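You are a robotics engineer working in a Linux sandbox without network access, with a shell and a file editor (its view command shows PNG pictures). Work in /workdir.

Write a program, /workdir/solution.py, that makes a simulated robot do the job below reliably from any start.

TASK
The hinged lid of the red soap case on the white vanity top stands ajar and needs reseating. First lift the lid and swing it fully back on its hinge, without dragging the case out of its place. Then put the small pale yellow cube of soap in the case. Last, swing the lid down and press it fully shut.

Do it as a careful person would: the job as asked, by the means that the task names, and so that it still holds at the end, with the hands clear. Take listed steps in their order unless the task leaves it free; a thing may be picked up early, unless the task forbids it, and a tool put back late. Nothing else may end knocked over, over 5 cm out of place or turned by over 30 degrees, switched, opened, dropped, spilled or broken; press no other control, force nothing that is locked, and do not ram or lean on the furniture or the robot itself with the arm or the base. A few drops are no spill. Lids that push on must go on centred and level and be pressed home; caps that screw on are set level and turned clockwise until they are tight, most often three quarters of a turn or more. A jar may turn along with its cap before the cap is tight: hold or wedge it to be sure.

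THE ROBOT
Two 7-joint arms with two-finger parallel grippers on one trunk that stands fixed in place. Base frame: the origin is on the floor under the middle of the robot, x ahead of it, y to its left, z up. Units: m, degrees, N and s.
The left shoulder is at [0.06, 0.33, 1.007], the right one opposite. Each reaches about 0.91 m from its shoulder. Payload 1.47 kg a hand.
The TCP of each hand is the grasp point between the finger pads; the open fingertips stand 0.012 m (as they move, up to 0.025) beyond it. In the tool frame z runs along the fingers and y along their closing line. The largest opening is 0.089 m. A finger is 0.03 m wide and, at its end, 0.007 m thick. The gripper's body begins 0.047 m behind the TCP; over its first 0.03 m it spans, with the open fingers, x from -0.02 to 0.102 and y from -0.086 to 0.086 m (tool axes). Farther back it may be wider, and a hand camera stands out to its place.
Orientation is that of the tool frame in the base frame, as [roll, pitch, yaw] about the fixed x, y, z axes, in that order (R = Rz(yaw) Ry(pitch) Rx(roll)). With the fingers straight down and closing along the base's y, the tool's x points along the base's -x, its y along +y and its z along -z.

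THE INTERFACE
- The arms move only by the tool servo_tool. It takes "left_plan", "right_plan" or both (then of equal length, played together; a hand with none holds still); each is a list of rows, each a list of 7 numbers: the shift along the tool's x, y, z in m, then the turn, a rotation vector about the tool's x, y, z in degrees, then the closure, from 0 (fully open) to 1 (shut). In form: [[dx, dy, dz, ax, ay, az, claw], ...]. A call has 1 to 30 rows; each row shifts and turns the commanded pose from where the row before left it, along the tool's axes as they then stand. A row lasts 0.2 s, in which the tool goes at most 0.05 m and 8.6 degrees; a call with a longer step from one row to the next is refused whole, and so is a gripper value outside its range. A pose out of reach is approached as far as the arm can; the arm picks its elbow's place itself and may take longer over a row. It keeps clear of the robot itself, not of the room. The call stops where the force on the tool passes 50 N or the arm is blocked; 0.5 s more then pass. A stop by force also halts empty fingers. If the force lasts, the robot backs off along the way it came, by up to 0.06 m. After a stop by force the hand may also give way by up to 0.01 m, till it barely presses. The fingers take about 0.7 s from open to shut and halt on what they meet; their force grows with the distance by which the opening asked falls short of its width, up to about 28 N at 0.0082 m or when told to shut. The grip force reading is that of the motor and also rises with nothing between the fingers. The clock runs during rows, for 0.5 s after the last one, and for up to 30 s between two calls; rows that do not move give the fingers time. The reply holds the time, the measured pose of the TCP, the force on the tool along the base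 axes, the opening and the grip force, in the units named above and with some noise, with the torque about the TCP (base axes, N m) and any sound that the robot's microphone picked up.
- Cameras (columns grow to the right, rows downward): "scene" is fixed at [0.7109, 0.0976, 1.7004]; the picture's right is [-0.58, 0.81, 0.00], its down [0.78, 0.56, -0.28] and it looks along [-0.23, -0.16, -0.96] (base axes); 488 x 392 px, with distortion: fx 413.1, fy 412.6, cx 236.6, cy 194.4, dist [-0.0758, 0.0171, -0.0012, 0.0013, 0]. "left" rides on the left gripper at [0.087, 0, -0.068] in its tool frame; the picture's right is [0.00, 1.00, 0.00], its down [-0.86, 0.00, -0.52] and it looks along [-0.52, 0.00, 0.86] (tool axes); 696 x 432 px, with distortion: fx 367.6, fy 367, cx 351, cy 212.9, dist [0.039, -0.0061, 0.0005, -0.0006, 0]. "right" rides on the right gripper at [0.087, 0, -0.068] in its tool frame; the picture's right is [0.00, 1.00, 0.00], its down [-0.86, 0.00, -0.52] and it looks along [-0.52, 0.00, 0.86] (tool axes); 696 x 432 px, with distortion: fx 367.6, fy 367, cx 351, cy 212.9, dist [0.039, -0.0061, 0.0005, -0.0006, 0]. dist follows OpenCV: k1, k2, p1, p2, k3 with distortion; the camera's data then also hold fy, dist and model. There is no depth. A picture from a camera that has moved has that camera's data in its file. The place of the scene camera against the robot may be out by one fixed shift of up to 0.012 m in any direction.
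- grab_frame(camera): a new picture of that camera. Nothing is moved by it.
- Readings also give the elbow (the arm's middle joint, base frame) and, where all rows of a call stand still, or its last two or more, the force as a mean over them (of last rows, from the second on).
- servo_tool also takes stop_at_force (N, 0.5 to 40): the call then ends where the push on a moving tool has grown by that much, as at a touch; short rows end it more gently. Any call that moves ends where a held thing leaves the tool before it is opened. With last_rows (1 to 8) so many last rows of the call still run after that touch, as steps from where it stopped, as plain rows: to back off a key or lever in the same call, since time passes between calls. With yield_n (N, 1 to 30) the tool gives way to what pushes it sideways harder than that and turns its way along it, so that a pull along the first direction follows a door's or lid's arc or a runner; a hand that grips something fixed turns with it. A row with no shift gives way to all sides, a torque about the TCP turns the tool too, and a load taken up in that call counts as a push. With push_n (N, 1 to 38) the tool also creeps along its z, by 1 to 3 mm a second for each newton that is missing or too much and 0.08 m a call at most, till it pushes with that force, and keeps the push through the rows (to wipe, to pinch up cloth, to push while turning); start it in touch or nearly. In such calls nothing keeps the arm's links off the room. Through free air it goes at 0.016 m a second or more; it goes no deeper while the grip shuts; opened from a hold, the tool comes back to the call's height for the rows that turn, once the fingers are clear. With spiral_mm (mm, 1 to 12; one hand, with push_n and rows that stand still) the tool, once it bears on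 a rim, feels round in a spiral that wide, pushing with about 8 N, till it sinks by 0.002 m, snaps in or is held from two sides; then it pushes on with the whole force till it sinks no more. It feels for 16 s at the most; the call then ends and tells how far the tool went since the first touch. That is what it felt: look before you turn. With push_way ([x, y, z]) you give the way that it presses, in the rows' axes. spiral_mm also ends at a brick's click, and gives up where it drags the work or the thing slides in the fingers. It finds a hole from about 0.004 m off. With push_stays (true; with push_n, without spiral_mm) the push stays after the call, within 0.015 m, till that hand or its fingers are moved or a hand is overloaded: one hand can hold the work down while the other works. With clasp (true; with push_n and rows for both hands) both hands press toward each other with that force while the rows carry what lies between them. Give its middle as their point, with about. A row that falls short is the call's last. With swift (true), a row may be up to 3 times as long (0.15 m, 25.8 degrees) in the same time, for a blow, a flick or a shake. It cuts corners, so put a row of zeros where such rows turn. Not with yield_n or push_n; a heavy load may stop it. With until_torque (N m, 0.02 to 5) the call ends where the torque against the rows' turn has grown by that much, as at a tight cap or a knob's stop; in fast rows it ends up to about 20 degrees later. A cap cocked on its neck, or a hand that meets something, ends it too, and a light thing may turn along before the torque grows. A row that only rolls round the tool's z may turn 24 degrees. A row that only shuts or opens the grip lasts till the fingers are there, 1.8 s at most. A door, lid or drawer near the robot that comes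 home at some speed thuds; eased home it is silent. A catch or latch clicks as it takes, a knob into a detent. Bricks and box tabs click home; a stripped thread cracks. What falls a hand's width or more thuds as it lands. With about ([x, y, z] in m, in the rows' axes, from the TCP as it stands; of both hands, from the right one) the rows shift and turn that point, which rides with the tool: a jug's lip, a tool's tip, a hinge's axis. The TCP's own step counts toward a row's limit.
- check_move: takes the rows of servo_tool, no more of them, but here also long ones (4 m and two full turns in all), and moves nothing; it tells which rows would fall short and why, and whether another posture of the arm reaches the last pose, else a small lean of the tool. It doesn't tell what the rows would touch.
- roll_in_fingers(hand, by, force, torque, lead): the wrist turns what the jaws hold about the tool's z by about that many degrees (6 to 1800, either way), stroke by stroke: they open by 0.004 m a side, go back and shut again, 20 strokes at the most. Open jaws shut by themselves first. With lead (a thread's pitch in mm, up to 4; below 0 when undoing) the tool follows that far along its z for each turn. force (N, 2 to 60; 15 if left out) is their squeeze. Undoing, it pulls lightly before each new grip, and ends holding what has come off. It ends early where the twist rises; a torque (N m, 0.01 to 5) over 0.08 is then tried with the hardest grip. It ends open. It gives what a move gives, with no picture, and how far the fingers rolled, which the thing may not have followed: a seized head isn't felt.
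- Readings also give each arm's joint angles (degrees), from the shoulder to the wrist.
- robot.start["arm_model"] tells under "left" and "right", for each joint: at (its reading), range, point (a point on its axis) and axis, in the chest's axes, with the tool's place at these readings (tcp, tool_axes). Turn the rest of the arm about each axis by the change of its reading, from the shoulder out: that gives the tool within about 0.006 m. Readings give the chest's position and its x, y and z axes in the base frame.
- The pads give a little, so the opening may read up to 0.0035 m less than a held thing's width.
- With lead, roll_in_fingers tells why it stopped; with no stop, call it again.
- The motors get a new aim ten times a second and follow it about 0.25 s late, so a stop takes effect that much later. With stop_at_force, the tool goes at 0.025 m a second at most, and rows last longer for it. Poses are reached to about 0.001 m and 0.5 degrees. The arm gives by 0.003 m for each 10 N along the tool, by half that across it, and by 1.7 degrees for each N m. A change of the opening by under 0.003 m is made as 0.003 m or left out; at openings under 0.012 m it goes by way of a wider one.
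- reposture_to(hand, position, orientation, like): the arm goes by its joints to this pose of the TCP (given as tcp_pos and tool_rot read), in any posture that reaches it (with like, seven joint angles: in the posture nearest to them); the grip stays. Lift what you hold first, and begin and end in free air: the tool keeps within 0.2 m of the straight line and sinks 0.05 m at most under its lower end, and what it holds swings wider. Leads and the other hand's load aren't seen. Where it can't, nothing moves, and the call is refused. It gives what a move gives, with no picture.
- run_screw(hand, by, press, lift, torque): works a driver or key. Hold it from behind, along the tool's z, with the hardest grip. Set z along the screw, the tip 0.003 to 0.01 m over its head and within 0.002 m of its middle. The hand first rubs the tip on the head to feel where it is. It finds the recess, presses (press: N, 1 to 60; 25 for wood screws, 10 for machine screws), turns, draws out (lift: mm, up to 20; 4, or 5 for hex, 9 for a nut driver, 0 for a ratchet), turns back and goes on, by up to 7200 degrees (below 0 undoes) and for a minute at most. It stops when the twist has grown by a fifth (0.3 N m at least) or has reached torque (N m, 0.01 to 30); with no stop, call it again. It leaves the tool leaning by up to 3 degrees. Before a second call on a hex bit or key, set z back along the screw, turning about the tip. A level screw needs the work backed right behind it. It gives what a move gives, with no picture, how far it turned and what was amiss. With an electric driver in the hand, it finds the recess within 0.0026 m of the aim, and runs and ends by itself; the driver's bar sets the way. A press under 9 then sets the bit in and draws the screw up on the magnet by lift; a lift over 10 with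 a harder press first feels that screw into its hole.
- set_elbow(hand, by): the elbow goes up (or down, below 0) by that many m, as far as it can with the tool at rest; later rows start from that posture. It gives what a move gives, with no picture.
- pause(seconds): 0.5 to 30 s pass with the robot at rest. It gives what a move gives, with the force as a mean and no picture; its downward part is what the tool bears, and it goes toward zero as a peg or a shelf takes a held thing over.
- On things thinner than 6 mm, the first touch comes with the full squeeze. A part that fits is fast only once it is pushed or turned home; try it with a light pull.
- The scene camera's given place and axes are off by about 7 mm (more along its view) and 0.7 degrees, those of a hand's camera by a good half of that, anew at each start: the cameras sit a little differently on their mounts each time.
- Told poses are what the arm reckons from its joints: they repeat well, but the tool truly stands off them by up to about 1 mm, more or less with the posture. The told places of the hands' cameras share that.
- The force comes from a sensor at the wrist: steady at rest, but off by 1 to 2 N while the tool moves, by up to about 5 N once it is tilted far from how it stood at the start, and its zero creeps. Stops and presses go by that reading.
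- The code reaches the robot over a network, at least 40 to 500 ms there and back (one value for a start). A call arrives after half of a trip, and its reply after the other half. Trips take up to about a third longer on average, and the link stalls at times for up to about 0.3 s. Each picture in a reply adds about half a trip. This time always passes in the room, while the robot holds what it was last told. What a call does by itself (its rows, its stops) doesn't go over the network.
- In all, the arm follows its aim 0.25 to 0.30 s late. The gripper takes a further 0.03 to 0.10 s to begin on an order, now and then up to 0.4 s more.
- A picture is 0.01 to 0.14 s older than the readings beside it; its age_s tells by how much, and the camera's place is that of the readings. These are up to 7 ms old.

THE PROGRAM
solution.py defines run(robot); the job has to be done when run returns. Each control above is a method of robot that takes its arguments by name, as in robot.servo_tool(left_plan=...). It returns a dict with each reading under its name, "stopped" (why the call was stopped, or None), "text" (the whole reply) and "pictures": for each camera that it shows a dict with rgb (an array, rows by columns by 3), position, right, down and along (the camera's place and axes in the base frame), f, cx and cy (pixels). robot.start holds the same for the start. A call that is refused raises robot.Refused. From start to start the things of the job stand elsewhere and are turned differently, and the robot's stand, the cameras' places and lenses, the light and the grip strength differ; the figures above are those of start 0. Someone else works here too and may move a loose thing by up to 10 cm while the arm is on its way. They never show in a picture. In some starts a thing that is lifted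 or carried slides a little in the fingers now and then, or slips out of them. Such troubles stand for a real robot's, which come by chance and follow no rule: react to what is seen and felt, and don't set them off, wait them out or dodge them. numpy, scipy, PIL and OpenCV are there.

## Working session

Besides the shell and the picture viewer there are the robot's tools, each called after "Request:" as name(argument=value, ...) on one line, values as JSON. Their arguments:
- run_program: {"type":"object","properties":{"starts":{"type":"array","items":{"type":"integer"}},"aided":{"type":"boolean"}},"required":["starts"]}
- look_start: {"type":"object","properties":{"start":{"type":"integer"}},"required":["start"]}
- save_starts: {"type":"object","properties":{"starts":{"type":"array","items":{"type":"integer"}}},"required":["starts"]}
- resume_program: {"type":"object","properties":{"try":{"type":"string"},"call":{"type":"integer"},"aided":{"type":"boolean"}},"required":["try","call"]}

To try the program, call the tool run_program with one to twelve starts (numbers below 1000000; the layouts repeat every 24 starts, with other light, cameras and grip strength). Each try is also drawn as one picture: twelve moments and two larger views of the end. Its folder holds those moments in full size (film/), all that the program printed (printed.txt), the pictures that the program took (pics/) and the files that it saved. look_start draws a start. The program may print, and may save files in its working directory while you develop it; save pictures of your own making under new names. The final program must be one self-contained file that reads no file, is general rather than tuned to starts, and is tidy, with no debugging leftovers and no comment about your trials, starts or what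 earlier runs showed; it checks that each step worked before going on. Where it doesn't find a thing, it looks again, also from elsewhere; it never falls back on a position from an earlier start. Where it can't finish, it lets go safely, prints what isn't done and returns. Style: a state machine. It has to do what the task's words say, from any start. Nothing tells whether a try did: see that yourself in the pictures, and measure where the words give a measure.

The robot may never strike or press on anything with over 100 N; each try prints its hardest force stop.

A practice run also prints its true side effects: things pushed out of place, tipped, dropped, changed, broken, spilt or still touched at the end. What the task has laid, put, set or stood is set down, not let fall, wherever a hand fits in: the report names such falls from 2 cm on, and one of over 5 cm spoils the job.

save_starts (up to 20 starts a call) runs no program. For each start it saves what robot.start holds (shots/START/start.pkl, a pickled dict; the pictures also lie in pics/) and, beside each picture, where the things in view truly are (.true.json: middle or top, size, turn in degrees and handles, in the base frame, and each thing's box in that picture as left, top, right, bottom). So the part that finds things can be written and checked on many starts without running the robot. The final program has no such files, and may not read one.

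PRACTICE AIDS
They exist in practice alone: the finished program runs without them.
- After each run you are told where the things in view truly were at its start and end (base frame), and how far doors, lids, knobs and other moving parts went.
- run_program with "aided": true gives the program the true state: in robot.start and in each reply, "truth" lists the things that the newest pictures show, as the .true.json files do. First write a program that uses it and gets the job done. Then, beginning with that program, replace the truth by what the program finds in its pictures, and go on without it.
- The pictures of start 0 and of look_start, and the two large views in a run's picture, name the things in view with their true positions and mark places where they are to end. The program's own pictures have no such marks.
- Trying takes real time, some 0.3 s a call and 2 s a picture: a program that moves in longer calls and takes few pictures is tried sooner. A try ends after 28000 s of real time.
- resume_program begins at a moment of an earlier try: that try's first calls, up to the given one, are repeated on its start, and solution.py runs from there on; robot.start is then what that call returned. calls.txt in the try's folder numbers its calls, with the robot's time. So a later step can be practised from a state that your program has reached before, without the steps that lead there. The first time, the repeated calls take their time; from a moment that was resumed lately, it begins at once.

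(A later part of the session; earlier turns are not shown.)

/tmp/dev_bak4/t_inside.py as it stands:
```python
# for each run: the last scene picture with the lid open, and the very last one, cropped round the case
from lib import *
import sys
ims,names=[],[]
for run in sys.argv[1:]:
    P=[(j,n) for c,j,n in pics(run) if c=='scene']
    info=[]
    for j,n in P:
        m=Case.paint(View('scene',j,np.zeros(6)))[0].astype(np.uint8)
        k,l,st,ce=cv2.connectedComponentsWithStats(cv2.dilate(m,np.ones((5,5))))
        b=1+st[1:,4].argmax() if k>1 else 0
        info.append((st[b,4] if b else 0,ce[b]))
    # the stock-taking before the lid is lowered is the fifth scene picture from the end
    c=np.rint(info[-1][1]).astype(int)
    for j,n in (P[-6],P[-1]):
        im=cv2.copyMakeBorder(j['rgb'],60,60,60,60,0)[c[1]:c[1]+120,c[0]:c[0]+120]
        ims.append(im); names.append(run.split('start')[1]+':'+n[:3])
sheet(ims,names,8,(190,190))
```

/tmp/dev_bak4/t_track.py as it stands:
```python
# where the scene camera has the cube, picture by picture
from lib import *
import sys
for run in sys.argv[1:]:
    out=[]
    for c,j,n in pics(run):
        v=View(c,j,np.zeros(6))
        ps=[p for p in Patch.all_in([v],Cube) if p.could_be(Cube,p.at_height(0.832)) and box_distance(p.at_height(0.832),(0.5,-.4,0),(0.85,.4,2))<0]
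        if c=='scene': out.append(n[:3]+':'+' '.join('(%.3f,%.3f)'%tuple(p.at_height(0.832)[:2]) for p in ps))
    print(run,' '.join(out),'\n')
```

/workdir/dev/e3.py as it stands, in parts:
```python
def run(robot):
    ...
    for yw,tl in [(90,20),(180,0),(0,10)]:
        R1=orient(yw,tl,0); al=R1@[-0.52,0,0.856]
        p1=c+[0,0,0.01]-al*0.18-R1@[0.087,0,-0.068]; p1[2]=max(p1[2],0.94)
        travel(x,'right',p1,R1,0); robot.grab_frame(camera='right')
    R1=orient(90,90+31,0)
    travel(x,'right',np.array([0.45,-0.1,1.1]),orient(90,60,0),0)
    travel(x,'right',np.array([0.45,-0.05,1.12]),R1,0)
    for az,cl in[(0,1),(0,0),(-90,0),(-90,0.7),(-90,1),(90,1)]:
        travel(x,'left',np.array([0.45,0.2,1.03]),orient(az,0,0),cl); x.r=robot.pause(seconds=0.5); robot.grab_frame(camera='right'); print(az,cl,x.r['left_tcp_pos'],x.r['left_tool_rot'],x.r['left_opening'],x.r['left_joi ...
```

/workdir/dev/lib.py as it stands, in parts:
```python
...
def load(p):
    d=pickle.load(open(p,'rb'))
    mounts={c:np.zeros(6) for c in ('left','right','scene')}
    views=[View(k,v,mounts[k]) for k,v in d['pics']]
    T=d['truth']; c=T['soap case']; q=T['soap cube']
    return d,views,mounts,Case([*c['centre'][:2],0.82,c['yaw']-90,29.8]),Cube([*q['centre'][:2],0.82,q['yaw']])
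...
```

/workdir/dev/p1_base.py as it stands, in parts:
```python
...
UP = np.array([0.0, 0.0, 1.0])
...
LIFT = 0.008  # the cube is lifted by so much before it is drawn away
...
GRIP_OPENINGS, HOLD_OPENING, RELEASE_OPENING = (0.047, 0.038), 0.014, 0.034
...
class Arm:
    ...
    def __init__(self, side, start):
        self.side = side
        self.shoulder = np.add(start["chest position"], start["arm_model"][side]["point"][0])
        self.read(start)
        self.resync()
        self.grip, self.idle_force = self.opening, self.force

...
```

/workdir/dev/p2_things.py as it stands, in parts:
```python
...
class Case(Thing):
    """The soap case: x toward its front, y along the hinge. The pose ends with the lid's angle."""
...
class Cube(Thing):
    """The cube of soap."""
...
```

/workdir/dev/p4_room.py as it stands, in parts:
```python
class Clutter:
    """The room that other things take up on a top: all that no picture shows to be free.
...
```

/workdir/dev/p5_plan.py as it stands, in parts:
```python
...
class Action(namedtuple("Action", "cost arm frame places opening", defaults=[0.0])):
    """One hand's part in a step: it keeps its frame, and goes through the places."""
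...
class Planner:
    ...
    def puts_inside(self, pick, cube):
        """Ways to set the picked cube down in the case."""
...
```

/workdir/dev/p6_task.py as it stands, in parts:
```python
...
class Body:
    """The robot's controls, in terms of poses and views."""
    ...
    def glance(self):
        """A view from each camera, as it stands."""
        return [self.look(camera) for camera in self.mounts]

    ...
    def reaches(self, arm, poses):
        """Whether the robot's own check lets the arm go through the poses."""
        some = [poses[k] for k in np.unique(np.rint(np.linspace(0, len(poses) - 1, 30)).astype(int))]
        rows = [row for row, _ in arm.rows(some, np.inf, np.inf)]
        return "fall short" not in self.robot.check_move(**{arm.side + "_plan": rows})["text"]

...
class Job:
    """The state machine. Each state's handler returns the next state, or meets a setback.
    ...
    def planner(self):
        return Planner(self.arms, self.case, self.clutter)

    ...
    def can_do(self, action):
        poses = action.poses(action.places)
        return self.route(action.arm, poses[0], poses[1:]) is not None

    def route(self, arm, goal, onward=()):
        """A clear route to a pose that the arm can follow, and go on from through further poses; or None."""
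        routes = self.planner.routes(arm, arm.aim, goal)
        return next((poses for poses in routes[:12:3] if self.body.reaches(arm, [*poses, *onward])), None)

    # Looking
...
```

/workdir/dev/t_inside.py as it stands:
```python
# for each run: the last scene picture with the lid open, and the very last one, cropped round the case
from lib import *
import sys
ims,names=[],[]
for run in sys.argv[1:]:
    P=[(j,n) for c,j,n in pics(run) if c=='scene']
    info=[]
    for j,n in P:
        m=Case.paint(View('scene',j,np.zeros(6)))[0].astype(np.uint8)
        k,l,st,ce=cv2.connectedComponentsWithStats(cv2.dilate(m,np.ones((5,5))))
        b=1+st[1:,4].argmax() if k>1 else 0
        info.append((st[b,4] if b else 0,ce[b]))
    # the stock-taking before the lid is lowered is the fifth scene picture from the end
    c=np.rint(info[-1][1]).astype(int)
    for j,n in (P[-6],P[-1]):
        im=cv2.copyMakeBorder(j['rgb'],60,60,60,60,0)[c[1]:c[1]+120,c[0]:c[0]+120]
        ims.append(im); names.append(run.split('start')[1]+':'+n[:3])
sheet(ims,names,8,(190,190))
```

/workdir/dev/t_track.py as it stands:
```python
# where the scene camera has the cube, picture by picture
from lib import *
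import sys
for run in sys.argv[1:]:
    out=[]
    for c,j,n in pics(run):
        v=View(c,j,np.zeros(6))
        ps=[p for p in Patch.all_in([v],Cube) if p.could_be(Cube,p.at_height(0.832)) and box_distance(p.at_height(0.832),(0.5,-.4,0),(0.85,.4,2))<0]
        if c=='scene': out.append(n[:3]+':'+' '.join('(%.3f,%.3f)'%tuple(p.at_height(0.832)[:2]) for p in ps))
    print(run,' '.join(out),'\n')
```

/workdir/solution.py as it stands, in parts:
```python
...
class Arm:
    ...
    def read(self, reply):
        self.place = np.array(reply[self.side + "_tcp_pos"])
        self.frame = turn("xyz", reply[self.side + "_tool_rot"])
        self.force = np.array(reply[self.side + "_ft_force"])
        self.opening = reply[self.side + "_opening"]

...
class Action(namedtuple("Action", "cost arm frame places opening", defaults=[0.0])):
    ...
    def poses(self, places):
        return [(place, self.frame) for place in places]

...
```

Request:
run_program(starts=[132,133,134,135,136,137,138,139,140,141,142,143])

```text
start 132: the program ran to its end; ended at 667 s after 329 calls; force stops 0; side effects: none; picture: runs/040_start132/film.png
truly, at the start (base frame, m): soap case lid middle [0.542, 0.154, 0.875], turned to 29.8 degrees (shut 0.0, open 130.0); soap cube middle [0.786, -0.006, 0.832], turned 47.0 degrees; soap case middle [0.543, 0.147, 0.836], turned 12.0 degrees; drinking glass middle [0.569, 0.29, 0.868], turned -90.0 degrees; hair roller middle [0.689, 0.25, 0.851], turned -90.0 degrees; hair roller middle [0.689, 0.31, 0.851], turned -90.0 degrees; tissue wad middle [0.558, 0.523, 0.834], turned -89.0 degrees; electric toothbrush middle [0.689, 0.47, 0.93], turned -90.0 degrees
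truly, at the end (base frame, m): soap case lid middle [0.543, 0.151, 0.858], turned to -0.0 degrees (shut 0.0, open 130.0); soap case middle [0.543, 0.151, 0.836], turned 11.0 degrees; brush head middle [0.678, 0.47, 1.032], turned to -0.0 degrees (shut 0.0, open 360.0); drinking glass middle [0.569, 0.29, 0.868], turned -90.0 degrees; toothbrush button middle [0.674, 0.47, 0.91], slid to -0.0 (shut 0.0, open 0.003)
truly, parts that move: soap case lid turns from 0 (shut) to 130 (open) degrees: 29.8 at the start, -0 to 130 on the way, -0 at the end; brush head turns from 0 (shut) to 360 (open) degrees: -0 at the start, -0 to -0 on the way, -0 at the end; toothbrush button slides from 0 (shut) to 3 (open) mm: -0 at the start, -0 to -0 on the way, -0 at the end; roller heater switch turns from -9 (shut) to 9 (open) degrees: -9 at the start, -9 to -9 on the way, -9 at the end; vaporiser switch turns from -9 (shut) to 9 (open) degrees: -9 at the start, -9 to -9 on the way, -9 at the end; charger contact lid turns from 0 (shut) to 100 (open) degrees: 100 at the start, 100 to 100 on the way, 100 at the end; vanity top right drawer slides from 0 (shut) to 362 (open) mm: 0 at the start, 0 to 0 on the way, 0 at the end; vanity top middle drawer slides from 0 (shut) to 362 (open) mm: 0 at the start, 0 to 0 on the way, 0 at the end
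Setback in taking the soap: the left hand did not get through: stopped in row 6 (left hand): the held thing left the tool; the commanded pose is now the measured one
Setback in putting the soap in the case: there is no clear route for the left hand
Setback in standing back: the left hand did not get through: stopped in row 12 (left hand): the held thing left the tool; the commanded pose is now the measured one
Done: the lid was swung back, the soap is in the case and the lid is shut.

start 133: the program ran to its end; ended at 394 s after 211 calls; force stops 0; side effects: none; picture: runs/040_start133/film.png
truly, at the start (base frame, m): soap case lid middle [0.626, 0.089, 0.875], turned to 29.8 degrees (shut 0.0, open 130.0); soap cube middle [0.777, 0.071, 0.832], turned -9.0 degrees; soap case middle [0.633, 0.087, 0.836], turned 72.0 degrees; drinking glass middle [0.569, 0.34, 0.868], turned -90.0 degrees; hair roller middle [0.689, 0.3, 0.851], turned -90.0 degrees; brush head middle [0.678, 0.52, 1.032], turned to -0.0 degrees (shut 0.0, open 360.0); hair roller middle [0.689, 0.36, 0.851], turned -90.0 degrees; tissue wad middle [0.557, 0.573, 0.834], turned -89.0 degrees; hair dryer middle [0.749, -0.22, 0.852], turned -90.0 degrees; electric toothbrush middle [0.689, 0.52, 0.93], turned -90.0 degrees
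truly, at the end (base frame, m): soap case lid middle [0.631, 0.087, 0.858], turned to -0.0 degrees (shut 0.0, open 130.0); soap case middle [0.631, 0.087, 0.836], turned 72.0 degrees; brush head middle [0.678, 0.52, 1.032], turned to -0.0 degrees (shut 0.0, open 360.0); drinking glass middle [0.569, 0.34, 0.868], turned -90.0 degrees; toothbrush button middle [0.674, 0.52, 0.91], slid to -0.0 (shut 0.0, open 0.003)
truly, parts that move: soap case lid turns from 0 (shut) to 130 (open) degrees: 29.8 at the start, -0 to 130 on the way, -0 at the end; brush head turns from 0 (shut) to 360 (open) degrees: -0 at the start, -0 to -0 on the way, -0 at the end; toothbrush button slides from 0 (shut) to 3 (open) mm: -0 at the start, -0 to -0 on the way, -0 at the end; roller heater switch turns from -9 (shut) to 9 (open) degrees: -9 at the start, -9 to -9 on the way, -9 at the end; vaporiser switch turns from -9 (shut) to 9 (open) degrees: -9 at the start, -9 to -9 on the way, -9 at the end; charger contact lid turns from 0 (shut) to 100 (open) degrees: 100 at the start, 100 to 100 on the way, 100 at the end; hair dryer switch turns from -9 (shut) to 9 (open) degrees: -9 at the start, -9 to -9 on the way, -9 at the end; vanity top right drawer slides from 0 (shut) to 362 (open) mm: 0 at the start, 0 to 0 on the way, 0 at the end
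Done: the lid was swung back, the soap is in the case and the lid is shut.

start 134: the program ran to its end; ended at 425 s after 211 calls; force stops 0; side effects: none; picture: runs/040_start134/film.png
truly, at the start (base frame, m): soap case lid middle [0.704, -0.047, 0.875], turned to 29.8 degrees (shut 0.0, open 130.0); soap cube middle [0.775, 0.086, 0.832], turned 2.0 degrees; soap case middle [0.706, -0.04, 0.836], turned 166.0 degrees; drinking glass middle [0.569, 0.34, 0.868], turned -90.0 degrees; hair dryer middle [0.749, -0.221, 0.852], turned -90.0 degrees; hair dryer switch middle [0.744, -0.262, 0.872], turned to -9.0 degrees (shut -9.0, open 9.0); hair roller middle [0.689, 0.3, 0.851], turned -90.0 degrees
truly, at the end (base frame, m): soap case lid middle [0.708, -0.043, 0.858], turned to -0.0 degrees (shut 0.0, open 130.0); soap case middle [0.708, -0.044, 0.836], turned 166.0 degrees; brush head middle [0.678, 0.52, 1.032], turned to -0.0 degrees (shut 0.0, open 360.0); drinking glass middle [0.569, 0.34, 0.868], turned -90.0 degrees; bottle pump middle [0.613, 0.69, 1.028], slid to -0.0 (shut 0.0, open 0.012); toothbrush button middle [0.674, 0.52, 0.91], slid to -0.0 (shut 0.0, open 0.003)
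truly, parts that move: soap case lid turns from 0 (shut) to 130 (open) degrees: 29.8 at the start, -0 to 130 on the way, -0 at the end; hair dryer switch turns from -9 (shut) to 9 (open) degrees: -9 at the start, -9 to -9 on the way, -9 at the end; brush head turns from 0 (shut) to 360 (open) degrees: -0 at the start, -0 to -0 on the way, -0 at the end; bottle pump slides from 0 (shut) to 12 (open) mm: -0 at the start, -0 to -0 on the way, -0 at the end; toothbrush button slides from 0 (shut) to 3 (open) mm: -0 at the start, -0 to -0 on the way, -0 at the end; charger contact lid turns from 0 (shut) to 100 (open) degrees: 100 at the start, 100 to 100 on the way, 100 at the end; vaporiser switch turns from -9 (shut) to 9 (open) degrees: -9 at the start, -9 to -9 on the way, -9 at the end; roller heater switch turns from -9 (shut) to 9 (open) degrees: -9 at the start, -9 to -9 on the way, -9 at the end
Done: the lid was swung back, the soap is in the case and the lid is shut.

start 135: the program ran to its end; ended at 435 s after 210 calls; force stops 0; side effects: none; picture: runs/040_start135/film.png
truly, at the start (base frame, m): soap case lid middle [0.733, 0.099, 0.875], turned to 29.8 degrees (shut 0.0, open 130.0); soap cube middle [0.616, 0.184, 0.832], turned 105.0 degrees; soap case middle [0.729, 0.093, 0.836], turned -30.0 degrees; drinking glass middle [0.619, 0.39, 0.868], turned -90.0 degrees
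truly, at the end (base frame, m): soap case lid middle [0.732, 0.098, 0.858], turned to -0.0 degrees (shut 0.0, open 130.0); soap case middle [0.732, 0.098, 0.836], turned -30.0 degrees; drinking glass middle [0.619, 0.39, 0.868], turned -90.0 degrees; brush head middle [0.728, 0.57, 1.032], turned to -0.0 degrees (shut 0.0, open 360.0)
truly, parts that move: soap case lid turns from 0 (shut) to 130 (open) degrees: 29.8 at the start, -0 to 130 on the way, -0 at the end; brush head turns from 0 (shut) to 360 (open) degrees: -0 at the start, -0 to -0 on the way, -0 at the end; vaporiser switch turns from -9 (shut) to 9 (open) degrees: -9 at the start, -9 to -9 on the way, -9 at the end; roller heater switch turns from -9 (shut) to 9 (open) degrees: -9 at the start, -9 to -9 on the way, -9 at the end; charger contact lid turns from 0 (shut) to 100 (open) degrees: 100 at the start, 100 to 100 on the way, 100 at the end; hair dryer switch turns from -9 (shut) to 9 (open) degrees: -9 at the start, -9 to -9 on the way, -9 at the end; vanity top right drawer slides from 0 (shut) to 362 (open) mm: 0 at the start, 0 to 0 on the way, 0 at the end
Done: the lid was swung back, the soap is in the case and the lid is shut.

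start 136: the program ran to its end; ended at 399 s after 211 calls; force stops 0; side effects: none; picture: runs/040_start136/film.png
truly, at the start (base frame, m): soap case lid middle [0.574, 0.138, 0.875], turned to 29.8 degrees (shut 0.0, open 130.0); soap cube middle [0.616, 0.011, 0.832], turned 3.0 degrees; soap case middle [0.576, 0.145, 0.836], turned 161.0 degrees; drinking glass middle [0.569, 0.34, 0.868], turned -90.0 degrees; tissue wad middle [0.557, 0.573, 0.834], turned -89.0 degrees; hair roller middle [0.689, 0.36, 0.851], turned -90.0 degrees; hair roller middle [0.689, 0.3, 0.851], turned -90.0 degrees; electric toothbrush middle [0.689, 0.52, 0.93], turned -90.0 degrees; lotion bottle middle [0.619, 0.69, 0.911], turned -90.0 degrees; roller heater switch middle [0.794, 0.265, 0.845], turned to -9.0 degrees (shut -9.0, open 9.0); hair dryer middle [0.749, -0.22, 0.852], turned -90.0 degrees; mosquito mat middle [0.749, 0.17, 0.822], turned -90.0 degrees
truly, at the end (base frame, m): soap case lid middle [0.578, 0.14, 0.858], turned to -0.0 degrees (shut 0.0, open 130.0); soap case middle [0.578, 0.14, 0.836], turned 161.0 degrees; brush head middle [0.678, 0.52, 1.032], turned to -0.0 degrees (shut 0.0, open 360.0); drinking glass middle [0.569, 0.34, 0.868], turned -90.0 degrees; toothbrush button middle [0.674, 0.52, 0.91], slid to -0.0 (shut 0.0, open 0.003)
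truly, parts that move: soap case lid turns from 0 (shut) to 130 (open) degrees: 29.8 at the start, -0 to 130 on the way, -0 at the end; roller heater switch turns from -9 (shut) to 9 (open) degrees: -9 at the start, -9 to -9 on the way, -9 at the end; brush head turns from 0 (shut) to 360 (open) degrees: -0 at the start, -0 to -0 on the way, -0 at the end; toothbrush button slides from 0 (shut) to 3 (open) mm: -0 at the start, -0 to -0 on the way, -0 at the end; vaporiser switch turns from -9 (shut) to 9 (open) degrees: -9 at the start, -9 to -9 on the way, -9 at the end; charger contact lid turns from 0 (shut) to 100 (open) degrees: 100 at the start, 100 to 100 on the way, 100 at the end; hair dryer switch turns from -9 (shut) to 9 (open) degrees: -9 at the start, -9 to -9 on the way, -9 at the end; vanity top middle drawer slides from 0 (shut) to 362 (open) mm: 0 at the start, 0 to 0 on the way, 0 at the end
Done: the lid was swung back, the soap is in the case and the lid is shut.

start 137: the program ran to its end; ended at 429 s after 212 calls; force stops 0; side effects: none; picture: runs/040_start137/film.png
truly, at the start (base frame, m): soap case lid middle [0.669, 0.02, 0.875], turned to 29.8 degrees (shut 0.0, open 130.0); soap cube middle [0.647, 0.182, 0.832], turned -178.0 degrees; soap case middle [0.67, 0.027, 0.836], turned 173.0 degrees; drinking glass middle [0.569, 0.34, 0.868], turned -90.0 degrees; hair dryer middle [0.749, -0.221, 0.852], turned -90.0 degrees; hair roller middle [0.689, 0.3, 0.851], turned -90.0 degrees; hair dryer switch middle [0.744, -0.262, 0.872], turned to -9.0 degrees (shut -9.0, open 9.0); hair roller middle [0.689, 0.36, 0.851], turned -90.0 degrees; toothbrush button middle [0.674, 0.52, 0.91], slid to -0.0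 (shut 0.0, open 0.003); mosquito mat middle [0.749, 0.17, 0.822], turned -90.0 degrees; tissue wad middle [0.558, 0.573, 0.834], turned -89.0 degrees; electric toothbrush middle [0.689, 0.52, 0.93], turned -90.0 degrees; mosquito mat middle [0.749, 0.12, 0.822], turned -75.0 degrees
truly, at the end (base frame, m): soap case lid middle [0.674, 0.023, 0.858], turned to -0.0 degrees (shut 0.0, open 130.0); soap case middle [0.674, 0.023, 0.836], turned 172.0 degrees; brush head middle [0.678, 0.52, 1.032], turned to -0.0 degrees (shut 0.0, open 360.0); drinking glass middle [0.569, 0.34, 0.868], turned -90.0 degrees; toothbrush button middle [0.674, 0.52, 0.91], slid to -0.0 (shut 0.0, open 0.003)
truly, parts that move: soap case lid turns from 0 (shut) to 130 (open) degrees: 29.8 at the start, -0 to 130 on the way, -0 at the end; hair dryer switch turns from -9 (shut) to 9 (open) degrees: -9 at the start, -9 to -9 on the way, -9 at the end; toothbrush button slides from 0 (shut) to 3 (open) mm: -0 at the start, -0 to -0 on the way, -0 at the end; brush head turns from 0 (shut) to 360 (open) degrees: -0 at the start, -0 to -0 on the way, -0 at the end; vaporiser switch turns from -9 (shut) to 9 (open) degrees: -9 at the start, -9 to -9 on the way, -9 at the end; roller heater switch turns from -9 (shut) to 9 (open) degrees: -9 at the start, -9 to -9 on the way, -9 at the end; charger contact lid turns from 0 (shut) to 100 (open) degrees: 100 at the start, 100 to 100 on the way, 100 at the end; vanity top right drawer slides from 0 (shut) to 362 (open) mm: 0 at the start, 0 to 0 on the way, 0 at the end
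Done: the lid was swung back, the soap is in the case and the lid is shut.

start 138: the program ran to its end; ended at 540 s after 266 calls; force stops 0; side effects: none; picture: runs/040_start138/film.png
truly, at the start (base frame, m): soap case lid middle [0.73, -0.011, 0.875], turned to 29.8 degrees (shut 0.0, open 130.0); soap cube middle [0.572, -0.226, 0.832], turned 101.0 degrees; soap case middle [0.729, -0.004, 0.836], turned -171.0 degrees; drinking glass middle [0.569, 0.34, 0.868], turned -90.0 degrees; hair roller middle [0.689, 0.3, 0.851], turned -90.0 degrees; hair dryer middle [0.749, -0.221, 0.852], turned -90.0 degrees
truly, at the end (base frame, m): soap case lid middle [0.729, -0.007, 0.858], turned to -0.0 degrees (shut 0.0, open 130.0); soap case middle [0.73, -0.007, 0.836], turned -171.0 degrees; brush head middle [0.678, 0.52, 1.032], turned to -0.0 degrees (shut 0.0, open 360.0); drinking glass middle [0.569, 0.34, 0.868], turned -90.0 degrees; toothbrush button middle [0.674, 0.52, 0.91], slid to -0.0 (shut 0.0, open 0.003)
truly, parts that move: soap case lid turns from 0 (shut) to 130 (open) degrees: 29.8 at the start, -0 to 130 on the way, -0 at the end; toothbrush button slides from 0 (shut) to 3 (open) mm: -0 at the start, -0 to -0 on the way, -0 at the end; brush head turns from 0 (shut) to 360 (open) degrees: -0 at the start, -0 to -0 on the way, -0 at the end; charger contact lid turns from 0 (shut) to 100 (open) degrees: 100 at the start, 100 to 100 on the way, 100 at the end; vaporiser switch turns from -9 (shut) to 9 (open) degrees: -9 at the start, -9 to -9 on the way, -9 at the end; roller heater switch turns from -9 (shut) to 9 (open) degrees: -9 at the start, -9 to -9 on the way, -9 at the end; hair dryer switch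 turns from -9 (shut) to 9 (open) degrees: -9 at the start, -9 to -9 on the way, -9 at the end; vanity top right drawer slides from 0 (shut) to 362 (open) mm: 0 at the start, 0 to 0 on the way, 0 at the end
Setback in taking the soap: the cube does not show where it was
Done: the lid was swung back, the soap is in the case and the lid is shut.

start 139: the program ran to its end; ended at 509 s after 268 calls; force stops 0; side effects: none; picture: runs/040_start139/film.png
truly, at the start (base frame, m): soap case lid middle [0.672, 0.266, 0.875], turned to 29.8 degrees (shut 0.0, open 130.0); soap cube middle [0.526, -0.053, 0.832], turned 86.0 degrees; soap case middle [0.671, 0.273, 0.836], turned -175.0 degrees; brush head middle [0.678, 0.57, 1.032], turned to -0.0 degrees (shut 0.0, open 360.0); drinking glass middle [0.569, 0.39, 0.868], turned -90.0 degrees; bottle pump middle [0.613, 0.74, 1.028], slid to -0.0 (shut 0.0, open 0.012); toothbrush button middle [0.674, 0.57, 0.91], slid to -0.0 (shut 0.0, open 0.003); tissue wad middle [0.558, 0.623, 0.834], turned -89.0 degrees; electric toothbrush middle [0.689, 0.57, 0.93], turned -90.0 degrees; hair roller middle [0.689, 0.41, 0.851], turned -90.0 degrees; hair dryer middle [0.749, -0.171, 0.852], turned -90.0 degrees; hair roller middle [0.689, 0.35, 0.851], turned -90.0 degrees; hair dryer switch middle [0.744, -0.212, 0.872], turned to -9.0 degrees (shut -9.0, open 9.0); lotion bottle middle [0.619, 0.74, 0.911], turned -90.0 degrees
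truly, at the end (base frame, m): soap case lid middle [0.677, 0.272, 0.858], turned to -0.0 degrees (shut 0.0, open 130.0); soap case middle [0.677, 0.272, 0.836], turned -175.0 degrees; brush head middle [0.678, 0.57, 1.032], turned to -0.0 degrees (shut 0.0, open 360.0); drinking glass middle [0.569, 0.39, 0.868], turned -90.0 degrees
truly, parts that move: soap case lid turns from 0 (shut) to 130 (open) degrees: 29.8 at the start, -0 to 130 on the way, -0 at the end; brush head turns from 0 (shut) to 360 (open) degrees: -0 at the start, -0 to -0 on the way, -0 at the end; bottle pump slides from 0 (shut) to 12 (open) mm: -0 at the start, -0 to -0 on the way, -0 at the end; toothbrush button slides from 0 (shut) to 3 (open) mm: -0 at the start, -0 to -0 on the way, -0 at the end; hair dryer switch turns from -9 (shut) to 9 (open) degrees: -9 at the start, -9 to -9 on the way, -9 at the end; roller heater switch turns from -9 (shut) to 9 (open) degrees: -9 at the start, -9 to -9 on the way, -9 at the end; vaporiser switch turns from -9 (shut) to 9 (open) degrees: -9 at the start, -9 to -9 on the way, -9 at the end; charger contact lid turns from 0 (shut) to 100 (open) degrees: 100 at the start, 100 to 100 on the way, 100 at the end
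Setback in taking the soap: the cube does not show where it was
Done: the lid was swung back, the soap is in the case and the lid is shut.

start 140: the program ran to its end; ended at 619 s after 328 calls; force stops 0; side effects: none; picture: runs/040_start140/film.png
truly, at the start (base frame, m): soap case lid middle [0.55, 0.085, 0.875], turned to 29.8 degrees (shut 0.0, open 130.0); soap cube middle [0.538, 0.174, 0.832], turned 146.0 degrees; soap case middle [0.546, 0.08, 0.836], turned -38.0 degrees; drinking glass middle [0.569, 0.34, 0.868], turned -90.0 degrees; hair dryer middle [0.749, -0.221, 0.852], turned -90.0 degrees; hair dryer switch middle [0.744, -0.262, 0.872], turned to -9.0 degrees (shut -9.0, open 9.0)
truly, at the end (base frame, m): soap case lid middle [0.55, 0.083, 0.858], turned to -0.0 degrees (shut 0.0, open 130.0); soap case middle [0.55, 0.083, 0.836], turned -38.0 degrees; brush head middle [0.678, 0.52, 1.032], turned to -0.0 degrees (shut 0.0, open 360.0); drinking glass middle [0.569, 0.34, 0.868], turned -90.0 degrees; toothbrush button middle [0.674, 0.52, 0.91], slid to -0.0 (shut 0.0, open 0.003)
truly, parts that move: soap case lid turns from 0 (shut) to 130 (open) degrees: 29.8 at the start, -0 to 130 on the way, -0 at the end; hair dryer switch turns from -9 (shut) to 9 (open) degrees: -9 at the start, -9 to -9 on the way, -9 at the end; brush head turns from 0 (shut) to 360 (open) degrees: -0 at the start, -0 to -0 on the way, -0 at the end; toothbrush button slides from 0 (shut) to 3 (open) mm: -0 at the start, -0 to -0 on the way, -0 at the end; roller heater switch turns from -9 (shut) to 9 (open) degrees: -9 at the start, -9 to -9 on the way, -9 at the end; vaporiser switch turns from -9 (shut) to 9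 (open) degrees: -9 at the start, -9 to -9 on the way, -9 at the end; charger contact lid turns from 0 (shut) to 100 (open) degrees: 100 at the start, 100 to 100 on the way, 100 at the end; vanity top right drawer slides from 0 (shut) to 362 (open) mm: 0 at the start, 0 to 0 on the way, 0 at the end
Setback in taking the soap: the cube does not show where it was
Done: the lid was swung back, the soap is in the case and the lid is shut.

start 141: the program ran to its end; ended at 402 s after 211 calls; force stops 0; side effects: none; picture: runs/040_start141/film.png
truly, at the start (base frame, m): soap case lid middle [0.691, -0.115, 0.875], turned to 29.8 degrees (shut 0.0, open 130.0); soap cube middle [0.735, -0.016, 0.832], turned -63.0 degrees; soap case middle [0.686, -0.11, 0.836], turned -135.0 degrees; drinking glass middle [0.569, 0.29, 0.868], turned -90.0 degrees; hair roller middle [0.689, 0.25, 0.851], turned -90.0 degrees; hair roller middle [0.689, 0.31, 0.851], turned -90.0 degrees
truly, at the end (base frame, m): soap case lid middle [0.687, -0.11, 0.858], turned to -0.0 degrees (shut 0.0, open 130.0); soap case middle [0.687, -0.11, 0.836], turned -134.0 degrees; brush head middle [0.678, 0.47, 1.032], turned to -0.0 degrees (shut 0.0, open 360.0); drinking glass middle [0.569, 0.29, 0.868], turned -90.0 degrees; toothbrush button middle [0.674, 0.47, 0.91], slid to -0.0 (shut 0.0, open 0.003)
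truly, parts that move: soap case lid turns from 0 (shut) to 130 (open) degrees: 29.8 at the start, -0 to 130 on the way, -0 at the end; toothbrush button slides from 0 (shut) to 3 (open) mm: -0 at the start, -0 to -0 on the way, -0 at the end; brush head turns from 0 (shut) to 360 (open) degrees: -0 at the start, -0 to -0 on the way, -0 at the end; charger contact lid turns from 0 (shut) to 100 (open) degrees: 100 at the start, 100 to 100 on the way, 100 at the end; vaporiser switch turns from -9 (shut) to 9 (open) degrees: -9 at the start, -9 to -9 on the way, -9 at the end; roller heater switch turns from -9 (shut) to 9 (open) degrees: -9 at the start, -9 to -9 on the way, -9 at the end; hair dryer switch turns from -9 (shut) to 9 (open) degrees: -9 at the start, -9 to -9 on the way, -9 at the end; vanity top right drawer slides from 0 (shut) to 362 (open) mm: 0 at the start, 0 to 0 on the way, 0 at the end
Done: the lid was swung back, the soap is in the case and the lid is shut.

start 142: the program ran to its end; ended at 588 s after 324 calls; force stops 0; side effects: none; picture: runs/040_start142/film.png
truly, at the start (base frame, m): soap case lid middle [0.617, -0.058, 0.875], turned to 29.8 degrees (shut 0.0, open 130.0); soap cube middle [0.657, 0.151, 0.832], turned -20.0 degrees; soap case middle [0.623, -0.061, 0.836], turned 66.0 degrees; drinking glass middle [0.569, 0.29, 0.868], turned -90.0 degrees; hair roller middle [0.689, 0.25, 0.851], turned -90.0 degrees
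truly, at the end (base frame, m): soap case lid middle [0.621, -0.058, 0.858], turned to -0.0 degrees (shut 0.0, open 130.0); soap case middle [0.621, -0.058, 0.836], turned 65.0 degrees; brush head middle [0.678, 0.47, 1.032], turned to -0.0 degrees (shut 0.0, open 360.0); drinking glass middle [0.569, 0.29, 0.868], turned -90.0 degrees; toothbrush button middle [0.674, 0.47, 0.91], slid to -0.0 (shut 0.0, open 0.003)
truly, parts that move: soap case lid turns from 0 (shut) to 130 (open) degrees: 29.8 at the start, -0 to 130 on the way, -0 at the end; brush head turns from 0 (shut) to 360 (open) degrees: -0 at the start, -0 to -0 on the way, -0 at the end; toothbrush button slides from 0 (shut) to 3 (open) mm: -0 at the start, -0 to -0 on the way, -0 at the end; vaporiser switch turns from -9 (shut) to 9 (open) degrees: -9 at the start, -9 to -9 on the way, -9 at the end; charger contact lid turns from 0 (shut) to 100 (open) degrees: 100 at the start, 100 to 100 on the way, 100 at the end; roller heater switch turns from -9 (shut) to 9 (open) degrees: -9 at the start, -9 to -9 on the way, -9 at the end; hair dryer switch turns from -9 (shut) to 9 (open) degrees: -9 at the start, -9 to -9 on the way, -9 at the end; vanity top right drawer slides from 0 (shut) to 362 (open) mm: 0 at the start, 0 to 0 on the way, 0 at the end
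Setback in taking the soap: the left hand did not get through: stopped in row 8 (left hand): the held thing left the tool; the commanded pose is now the measured one
Setback in putting the soap in the case: the left hand did not get through: stopped in row 9 (left hand): the held thing left the tool; the commanded pose is now the measured one
Done: the lid was swung back, the soap is in the case and the lid is shut.

start 143: the program ran to its end; ended at 412 s after 211 calls; force stops 0; side effects: none; picture: runs/040_start143/film.png
truly, at the start (base frame, m): soap case lid middle [0.617, 0.123, 0.875], turned to 29.8 degrees (shut 0.0, open 130.0); soap cube middle [0.55, 0.24, 0.832], turned -130.0 degrees; soap case middle [0.624, 0.122, 0.836], turned 80.0 degrees; drinking glass middle [0.569, 0.39, 0.868], turned -90.0 degrees; hair roller middle [0.689, 0.35, 0.851], turned -90.0 degrees; hair roller middle [0.689, 0.41, 0.851], turned -90.0 degrees; electric toothbrush middle [0.689, 0.57, 0.93], turned -90.0 degrees; tissue wad middle [0.557, 0.623, 0.834], turned -89.0 degrees; roller heater switch middle [0.794, 0.315, 0.845], turned to -9.0 degrees (shut -9.0, open 9.0); mosquito mat middle [0.749, 0.22, 0.822], turned -90.0 degrees; mosquito mat middle [0.749, 0.17, 0.822], turned -75.0 degrees; lotion bottle middle [0.619, 0.74, 0.911], turned -90.0 degrees; roller heater middle [0.849, 0.37, 0.845], turned -90.0 degrees
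truly, at the end (base frame, m): soap case lid middle [0.622, 0.121, 0.858], turned to -0.0 degrees (shut 0.0, open 130.0); soap case middle [0.621, 0.121, 0.836], turned 80.0 degrees; brush head middle [0.678, 0.57, 1.032], turned to -0.0 degrees (shut 0.0, open 360.0); drinking glass middle [0.569, 0.39, 0.868], turned -90.0 degrees
truly, parts that move: soap case lid turns from 0 (shut) to 130 (open) degrees: 29.8 at the start, -0 to 130 on the way, -0 at the end; roller heater switch turns from -9 (shut) to 9 (open) degrees: -9 at the start, -9 to -9 on the way, -9 at the end; brush head turns from 0 (shut) to 360 (open) degrees: -0 at the start, -0 to -0 on the way, -0 at the end; vaporiser switch turns from -9 (shut) to 9 (open) degrees: -9 at the start, -9 to -9 on the way, -9 at the end; charger contact lid turns from 0 (shut) to 100 (open) degrees: 100 at the start, 100 to 100 on the way, 100 at the end; toothbrush button slides from 0 (shut) to 3 (open) mm: -0 at the start, -0 to -0 on the way, -0 at the end; hair dryer switch turns from -9 (shut) to 9 (open) degrees: -9 at the start, -9 to -9 on the way, -9 at the end; vanity top right drawer slides from 0 (shut) to 362 (open) mm: 0 at the start, 0 to 0 on the way, 0 at the end
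Done: the lid was swung back, the soap is in the case and the lid is shut.
```

```bash
cd /workdir/dev && sed -i 's/k,l,st,ce=cv2.connectedComponentsWithStats(cv2.dilate(m,np.ones((5,5))))/k,l,st,ce=cv2.connectedComponentsWithStats(cv2.dilate(m,np.ones((3,3))))/' t_inside.py && python t_inside.py $(cd ../runs; ls -d 040_*) && python t_track.py 040_start132 040_start138 040_start139 040_start140 040_start142; sed -n 148,178p ../runs/040_start132/calls.txt | tr '\n' ';'
```

```text
040_start132 000:(0.778,-0.001) 013:(0.778,-0.001) 055:(0.778,-0.001) 066:(0.778,-0.001) 102:(0.778,-0.001) 113:(0.778,-0.001) 135:(0.775,0.003) 174:(0.775,0.003) 207:(0.727,-0.061) 244:(0.727,-0.061) 262: 287: 295:(0.538,0.151) 304:(0.539,0.154) 336: 343: 367: 

040_start138 000:(0.576,-0.218) 013:(0.576,-0.219) 055:(0.576,-0.219) 066:(0.576,-0.219) 102:(0.576,-0.219) 113:(0.576,-0.219) 138:(0.629,-0.213) 176:(0.629,-0.213) 194: 220:(0.720,0.004) 228:(0.720,0.004) 237: 269: 276: 300: 

040_start139 000:(0.535,-0.060) 014:(0.535,-0.060) 055:(0.534,-0.060) 066:(0.535,-0.060) 102:(0.535,-0.060) (0.695,0.365) 113:(0.535,-0.060) (0.696,0.364) 138:(0.625,-0.057) (0.696,0.364) 176:(0.625,-0.057) (0.696,0.364) 195: 222:(0.697,0.366) 230:(0.697,0.366) 239: 271:(0.698,0.366) 278: 302:(0.696,0.364) 

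040_start140 000:(0.695,0.315) (0.541,0.171) 013:(0.695,0.313) (0.542,0.171) 058:(0.695,0.316) (0.542,0.171) 091:(0.695,0.314) (0.632,0.242) 128:(0.696,0.314) (0.632,0.242) 138:(0.696,0.314) (0.632,0.242) 172:(0.695,0.316) (0.632,0.242) 183:(0.696,0.314) (0.632,0.242) 206:(0.696,0.315) (0.544,0.264) 243:(0.696,0.314) (0.544,0.264) 261:(0.695,0.315) 286:(0.696,0.315) 294:(0.696,0.315) (0.549,0.079) 303:(0.715,0.308) (0.552,0.082) 335:(0.696,0.315) 342:(0.695,0.315) 367:(0.696,0.313) 

040_start142 000:(0.695,0.253) (0.660,0.147) 013:(0.694,0.252) (0.660,0.147) 056: 068:(0.696,0.256) 106:(0.693,0.253) (0.660,0.147) 117:(0.693,0.252) (0.660,0.147) 139:(0.694,0.253) (0.662,0.137) 177:(0.693,0.252) (0.662,0.137) 202:(0.695,0.253) (0.608,0.030) 239:(0.694,0.253) (0.608,0.029) 257:(0.696,0.254) 282:(0.694,0.253) (0.623,-0.065) 290:(0.695,0.253) (0.623,-0.066) 299:(0.696,0.255) (0.625,-0.065) 331:(0.696,0.253) 338:(0.694,0.252) 362:(0.694,0.253) 

148 311.0 s check_move;149 311.7 s check_move;150 317.5 s servo_tool;151 319.5 s servo_tool;152 319.8 s grab_frame;153 323.5 s servo_tool;154 323.8 s grab_frame;155 326.1 s servo_tool;156 327.9 s servo_tool;157 330.2 s servo_tool;158 331.1 s check_move;159 331.4 s check_move;160 331.6 s check_move;161 331.8 s check_move;162 332.6 s check_move;163 332.9 s check_move;164 333.1 s check_move;165 333.4 s check_move;166 333.9 s check_move;167 334.3 s check_move;168 337.4 s servo_tool;169 338.2 s check_move;170 344.0 s servo_tool;171 345.9 s reposture_to;172 346.3 s check_move;173 347.7 s servo_tool;174 348.6 s reposture_to;175 348.9 s grab_frame;176 349.3 s grab_frame;177 349.7 s grab_frame;178 350.5 s check_move;
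```

View /workdir/view/sheet.png

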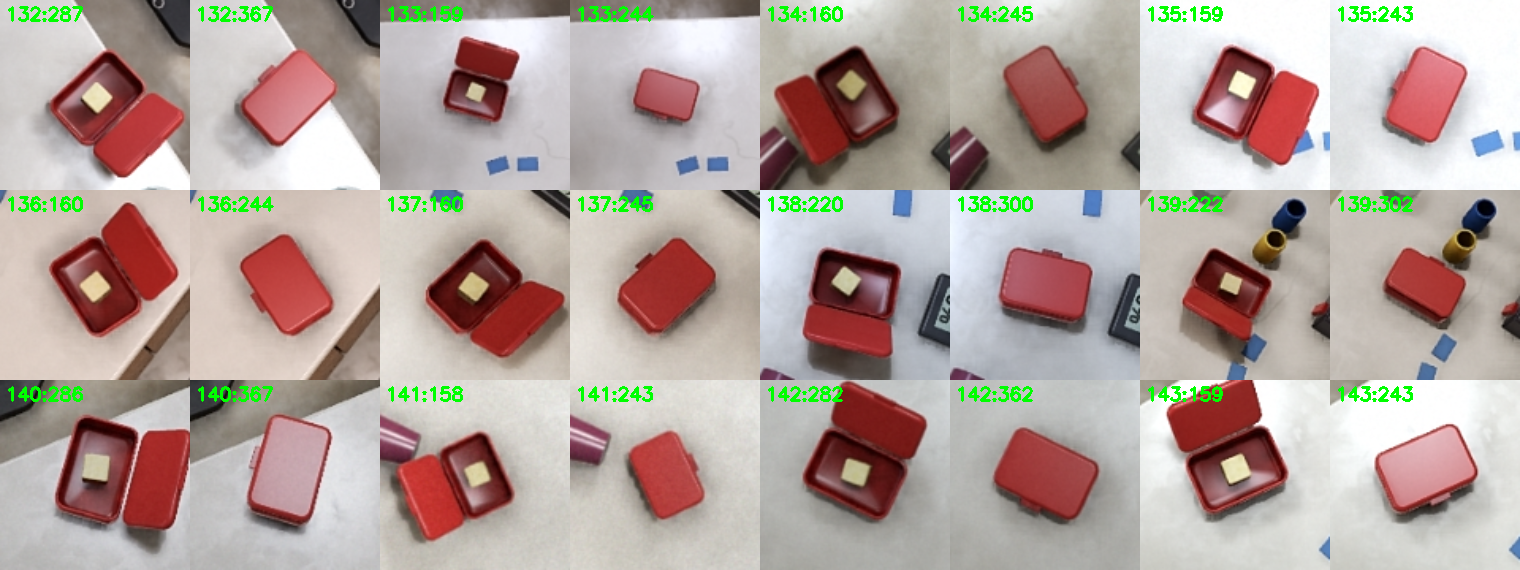

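```bash
cd /workdir/dev && cp ../solution.py /tmp/final_v3.py && python - <<'E'
def sub(f,a,b):
    s=open(f).read(); assert s.count(a)==1,(f,a,s.count(a)); open(f,'w').write(s.replace(a,b))
sub('p6_task.py','''        poses = action.poses(action.places)
        return self.route(action.arm, poses[0], poses[1:]) is not None

    def route(self, arm, goal, onward=()):
        """A clear route to a pose that the arm can follow, and go on from through further poses; or None."""
        routes = self.planner.routes(arm, arm.aim, goal)
        return next((poses for poses in routes[:12:3] if self.body.reaches(arm, [*poses, *onward])), None)
''','''        """Whether the arm gets to where the action begins, and from there through the rest of it."""
        first, *onward = action.poses(action.places)
        route = self.route(action.arm, first)
        return route is not None and self.body.reaches(action.arm, route + onward)

    def route(self, arm, goal):
        """A clear route to a pose that the arm can follow, or None."""
        routes = self.planner.routes(arm, arm.aim, goal)
        return next((poses for poses in routes[:12:3] if self.body.reaches(arm, poses)), None)
''')
E
cat > dbg4.py <<'E'


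_reaches = Body.reaches
def _r(self, arm, poses):
    some = [poses[k] for k in np.unique(np.rint(np.linspace(0, len(poses) - 1, 30)).astype(int))]
    rows = [row for row, _ in arm.rows(some, np.inf, np.inf)]
    text = self.robot.check_move(**{arm.side + "_plan": rows})["text"]
    if "fall short" in text:
        print("SHORT", arm.side, arm.loaded, len(poses), np.round(poses[0][0], 2), np.round(poses[-1][0], 2), text[:330].replace("\n", " "))
    return "fall short" not in text
Body.reaches = _r
E
cat mk.sh; ./mk.sh dbg4.py
```

```text
#!/bin/bash
cd /workdir/dev; cat p[0-9]_*.py $@ > ../solution.py; python -m py_compile ../solution.py && rm -rf ../__pycache__ && wc -l ../solution.py
1524 ../solution.py
```

Request:
run_program(starts=[132])

```text
start 132: the program ran to its end; ended at 455 s after 222 calls; force stops 0; side effects: none; picture: runs/041_start132/film.png
truly, at the start (base frame, m): soap case lid middle [0.542, 0.154, 0.875], turned to 29.8 degrees (shut 0.0, open 130.0); soap cube middle [0.786, -0.006, 0.832], turned 47.0 degrees; soap case middle [0.543, 0.147, 0.836], turned 12.0 degrees; drinking glass middle [0.569, 0.29, 0.868], turned -90.0 degrees; hair roller middle [0.689, 0.25, 0.851], turned -90.0 degrees; hair roller middle [0.689, 0.31, 0.851], turned -90.0 degrees; tissue wad middle [0.558, 0.523, 0.834], turned -89.0 degrees; electric toothbrush middle [0.689, 0.47, 0.93], turned -90.0 degrees
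truly, at the end (base frame, m): soap case lid middle [0.545, 0.147, 0.858], turned to -0.0 degrees (shut 0.0, open 130.0); soap case middle [0.545, 0.147, 0.836], turned 12.0 degrees; brush head middle [0.678, 0.47, 1.032], turned to -0.0 degrees (shut 0.0, open 360.0); drinking glass middle [0.569, 0.29, 0.868], turned -90.0 degrees; toothbrush button middle [0.674, 0.47, 0.91], slid to -0.0 (shut 0.0, open 0.003)
truly, parts that move: soap case lid turns from 0 (shut) to 130 (open) degrees: 29.8 at the start, -0 to 130 on the way, -0 at the end; brush head turns from 0 (shut) to 360 (open) degrees: -0 at the start, -0 to -0 on the way, -0 at the end; toothbrush button slides from 0 (shut) to 3 (open) mm: -0 at the start, -0 to -0 on the way, -0 at the end; roller heater switch turns from -9 (shut) to 9 (open) degrees: -9 at the start, -9 to -9 on the way, -9 at the end; vaporiser switch turns from -9 (shut) to 9 (open) degrees: -9 at the start, -9 to -9 on the way, -9 at the end; charger contact lid turns from 0 (shut) to 100 (open) degrees: 100 at the start, 100 to 100 on the way, 100 at the end; vanity top right drawer slides from 0 (shut) to 362 (open) mm: 0 at the start, 0 to 0 on the way, 0 at the end; bottle pump slides from 0 (shut) to 12 (open) mm: -0 at the start, -0 to -0 on the way, -0 at the end
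Done: the lid was swung back, the soap is in the case and the lid is shut.
```

```bash
cd /workdir/dev && cat > dbg5.py <<'E'


def run(robot):
    import pickle
    start = dict(robot.start)
    if "arm_model" not in start:
        start["arm_model"] = pickle.load(open("/workdir/shots/12/start.pkl", "rb"))["arm_model"]
    robot.start = start
    job = Job(robot)
    arm = job.arms[0]
    arm.grip = HOLD_OPENING
    print(arm.place, start["left_tool_rot"], start["left_joint angles"], start["arm_model"]["left"]["range"])
    job.top = 0.82
    job.case = Case([0.543, 0.150, 0.82, 12 - 90, 130])
    job.cube = Cube([0.783, -0.002, 0.82, 47])
    job.clutter = Clutter(0.82)
    job.views = job.body.glance()
    job.clutter.distance = lambda p: np.full(p.shape[:-1], 0.1)
    grasp = arm.place + 0.035 * arm.frame[:, 2] - LIFT * UP
    pick = Action(0, arm, arm.frame, np.array([grasp]), 0.047)
    for put in job.planner.puts_inside(pick, job.cube)[:12:3]:
        print("PUT", round(put.cost, 2), np.round(put.frame[:, 2], 2), np.round(put.frame[:, 0], 2), job.can_do(put))
E
./mk.sh dbg4.py dbg5.py
```

```text
1546 ../solution.py
```

Request:
resume_program(try="040_start132", call=157)

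```text
start 132: the program ran to its end; ended at 335 s after 13 calls; force stops 0; side effects: tub cube is still touched; picture: runs/042_start132/film.png
truly, at the start (base frame, m): soap case lid middle [0.542, 0.154, 0.875], turned to 29.8 degrees (shut 0.0, open 130.0); soap cube middle [0.786, -0.006, 0.832], turned 47.0 degrees; soap case middle [0.543, 0.147, 0.836], turned 12.0 degrees; drinking glass middle [0.569, 0.29, 0.868], turned -90.0 degrees; hair roller middle [0.689, 0.25, 0.851], turned -90.0 degrees; hair roller middle [0.689, 0.31, 0.851], turned -90.0 degrees; tissue wad middle [0.558, 0.523, 0.834], turned -89.0 degrees; electric toothbrush middle [0.689, 0.47, 0.93], turned -90.0 degrees
truly, at the end (base frame, m): soap case lid middle [0.532, 0.209, 0.876], turned to 130.0 degrees (shut 0.0, open 130.0); soap cube middle [0.748, 0.033, 0.89], turned 45.0 degrees; soap case middle [0.543, 0.15, 0.836], turned 11.0 degrees; mosquito mat middle [0.749, 0.07, 0.822], turned -75.0 degrees; mosquito mat middle [0.749, 0.12, 0.822], turned -90.0 degrees; vaporiser switch middle [0.836, 0.1, 0.84], turned to -9.0 degrees (shut -9.0, open 9.0); mosquito vaporiser middle [0.887, 0.1, 0.842], turned -90.0 degrees; battery charger middle [0.871, -0.04, 0.856], turned -90.0 degrees; charger contact lid middle [0.923, -0.04, 0.927], turned to 100.0 degrees (shut 0.0, open 100.0); hair roller middle [0.689, 0.25, 0.851], turned -90.0 degrees; roller heater middle [0.849, 0.27, 0.845], turned -90.0 degrees; mosquito vaporiser cord middle [1.011, 0.101, 0.865]; battery charger cord middle [1.008, -0.039, 0.864]; hair roller middle [0.689, 0.31, 0.851], turned -90.0 degrees; drinking glass middle [0.569, 0.29, 0.868], turned -90.0 degrees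; mosquito vaporiser plug middle [1.046, 0.1, 0.99], turned -90.0 degrees
truly, parts that move: soap case lid turns from 0 (shut) to 130 (open) degrees: 29.8 at the start, 29.7 to 130 on the way, 130 at the end; roller heater switch turns from -9 (shut) to 9 (open) degrees: -9 at the start, -9 to -9 on the way, -9 at the end; vaporiser switch turns from -9 (shut) to 9 (open) degrees: -9 at the start, -9 to -9 on the way, -9 at the end; charger contact lid turns from 0 (shut) to 100 (open) degrees: 100 at the start, 100 to 100 on the way, 100 at the end; vanity top right drawer slides from 0 (shut) to 362 (open) mm: 0 at the start, 0 to 0 on the way, 0 at the end; vanity top middle drawer slides from 0 (shut) to 362 (open) mm: 0 at the start, 0 to 0 on the way, 0 at the end; hair dryer switch turns from -9 (shut) to 9 (open) degrees: -9 at the start, -9 to -9 on the way, -9 at the end
[0.7429 0.0384 0.9093] [-179.7, -45.0, -44.3] [166.0, -46.1, -138.2, 94.1, -24.1, 9.4, -14.4] [[-175.0, 175.0], [-116.0, 118.0], [-175.0, 175.0], [-3.0, 181.0], [-175.0, 175.0], [-95.0, 178.0], [-175.0, 175.0]]
PUT 0.06 [ 0.68  0.2  -0.71] [0.68 0.19 0.71] True
PUT 0.11 [ 0.61  0.37 -0.71] [0.61 0.36 0.71] True
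SHORT left True 36 [0.74 0.04 0.91] [0.54 0.12 0.93] left hand would fall short: row 26, 27, 28, 29, 30 (row 26: joint 1 at its end (1 is at the shoulder); short by 0.004 m and 3.0 degrees; another posture of the arm reaches the last pose)
SHORT left True 36 [0.74 0.04 0.91] [0.54 0.12 0.93] left hand would fall short: row 13, 14, 15, 16, 17, 18, 19, 20, 21, 22, 23, 24, 25, 26, 27, 28, 29, 30 (row 13: joint 1 at its end (1 is at the shoulder); short by 0.006 m and 6.0 degrees; another posture of the arm reaches the last pose)
SHORT left True 36 [0.74 0.04 0.91] [0.54 0.12 0.93] left hand would fall short: row 16, 17, 18, 19, 20, 21, 22, 23, 24, 25, 26, 27, 28, 29, 30 (row 16: joint 1 at its end (1 is at the shoulder); short by 0.008 m and 6.0 degrees; another posture of the arm reaches the last pose)
SHORT left True 36 [0.74 0.04 0.91] [0.54 0.12 0.93] left hand would fall short: row 28, 29, 30 (row 28: joint 1 at its end (1 is at the shoulder); short by 0.004 m and 5.0 degrees; another posture of the arm reaches the last pose)
PUT 0.16 [-0.2   0.68 -0.71] [-0.19  0.68  0.71] False
PUT 0.28 [-0.01  0.71 -0.71] [-0.01  0.71  0.71] True
```

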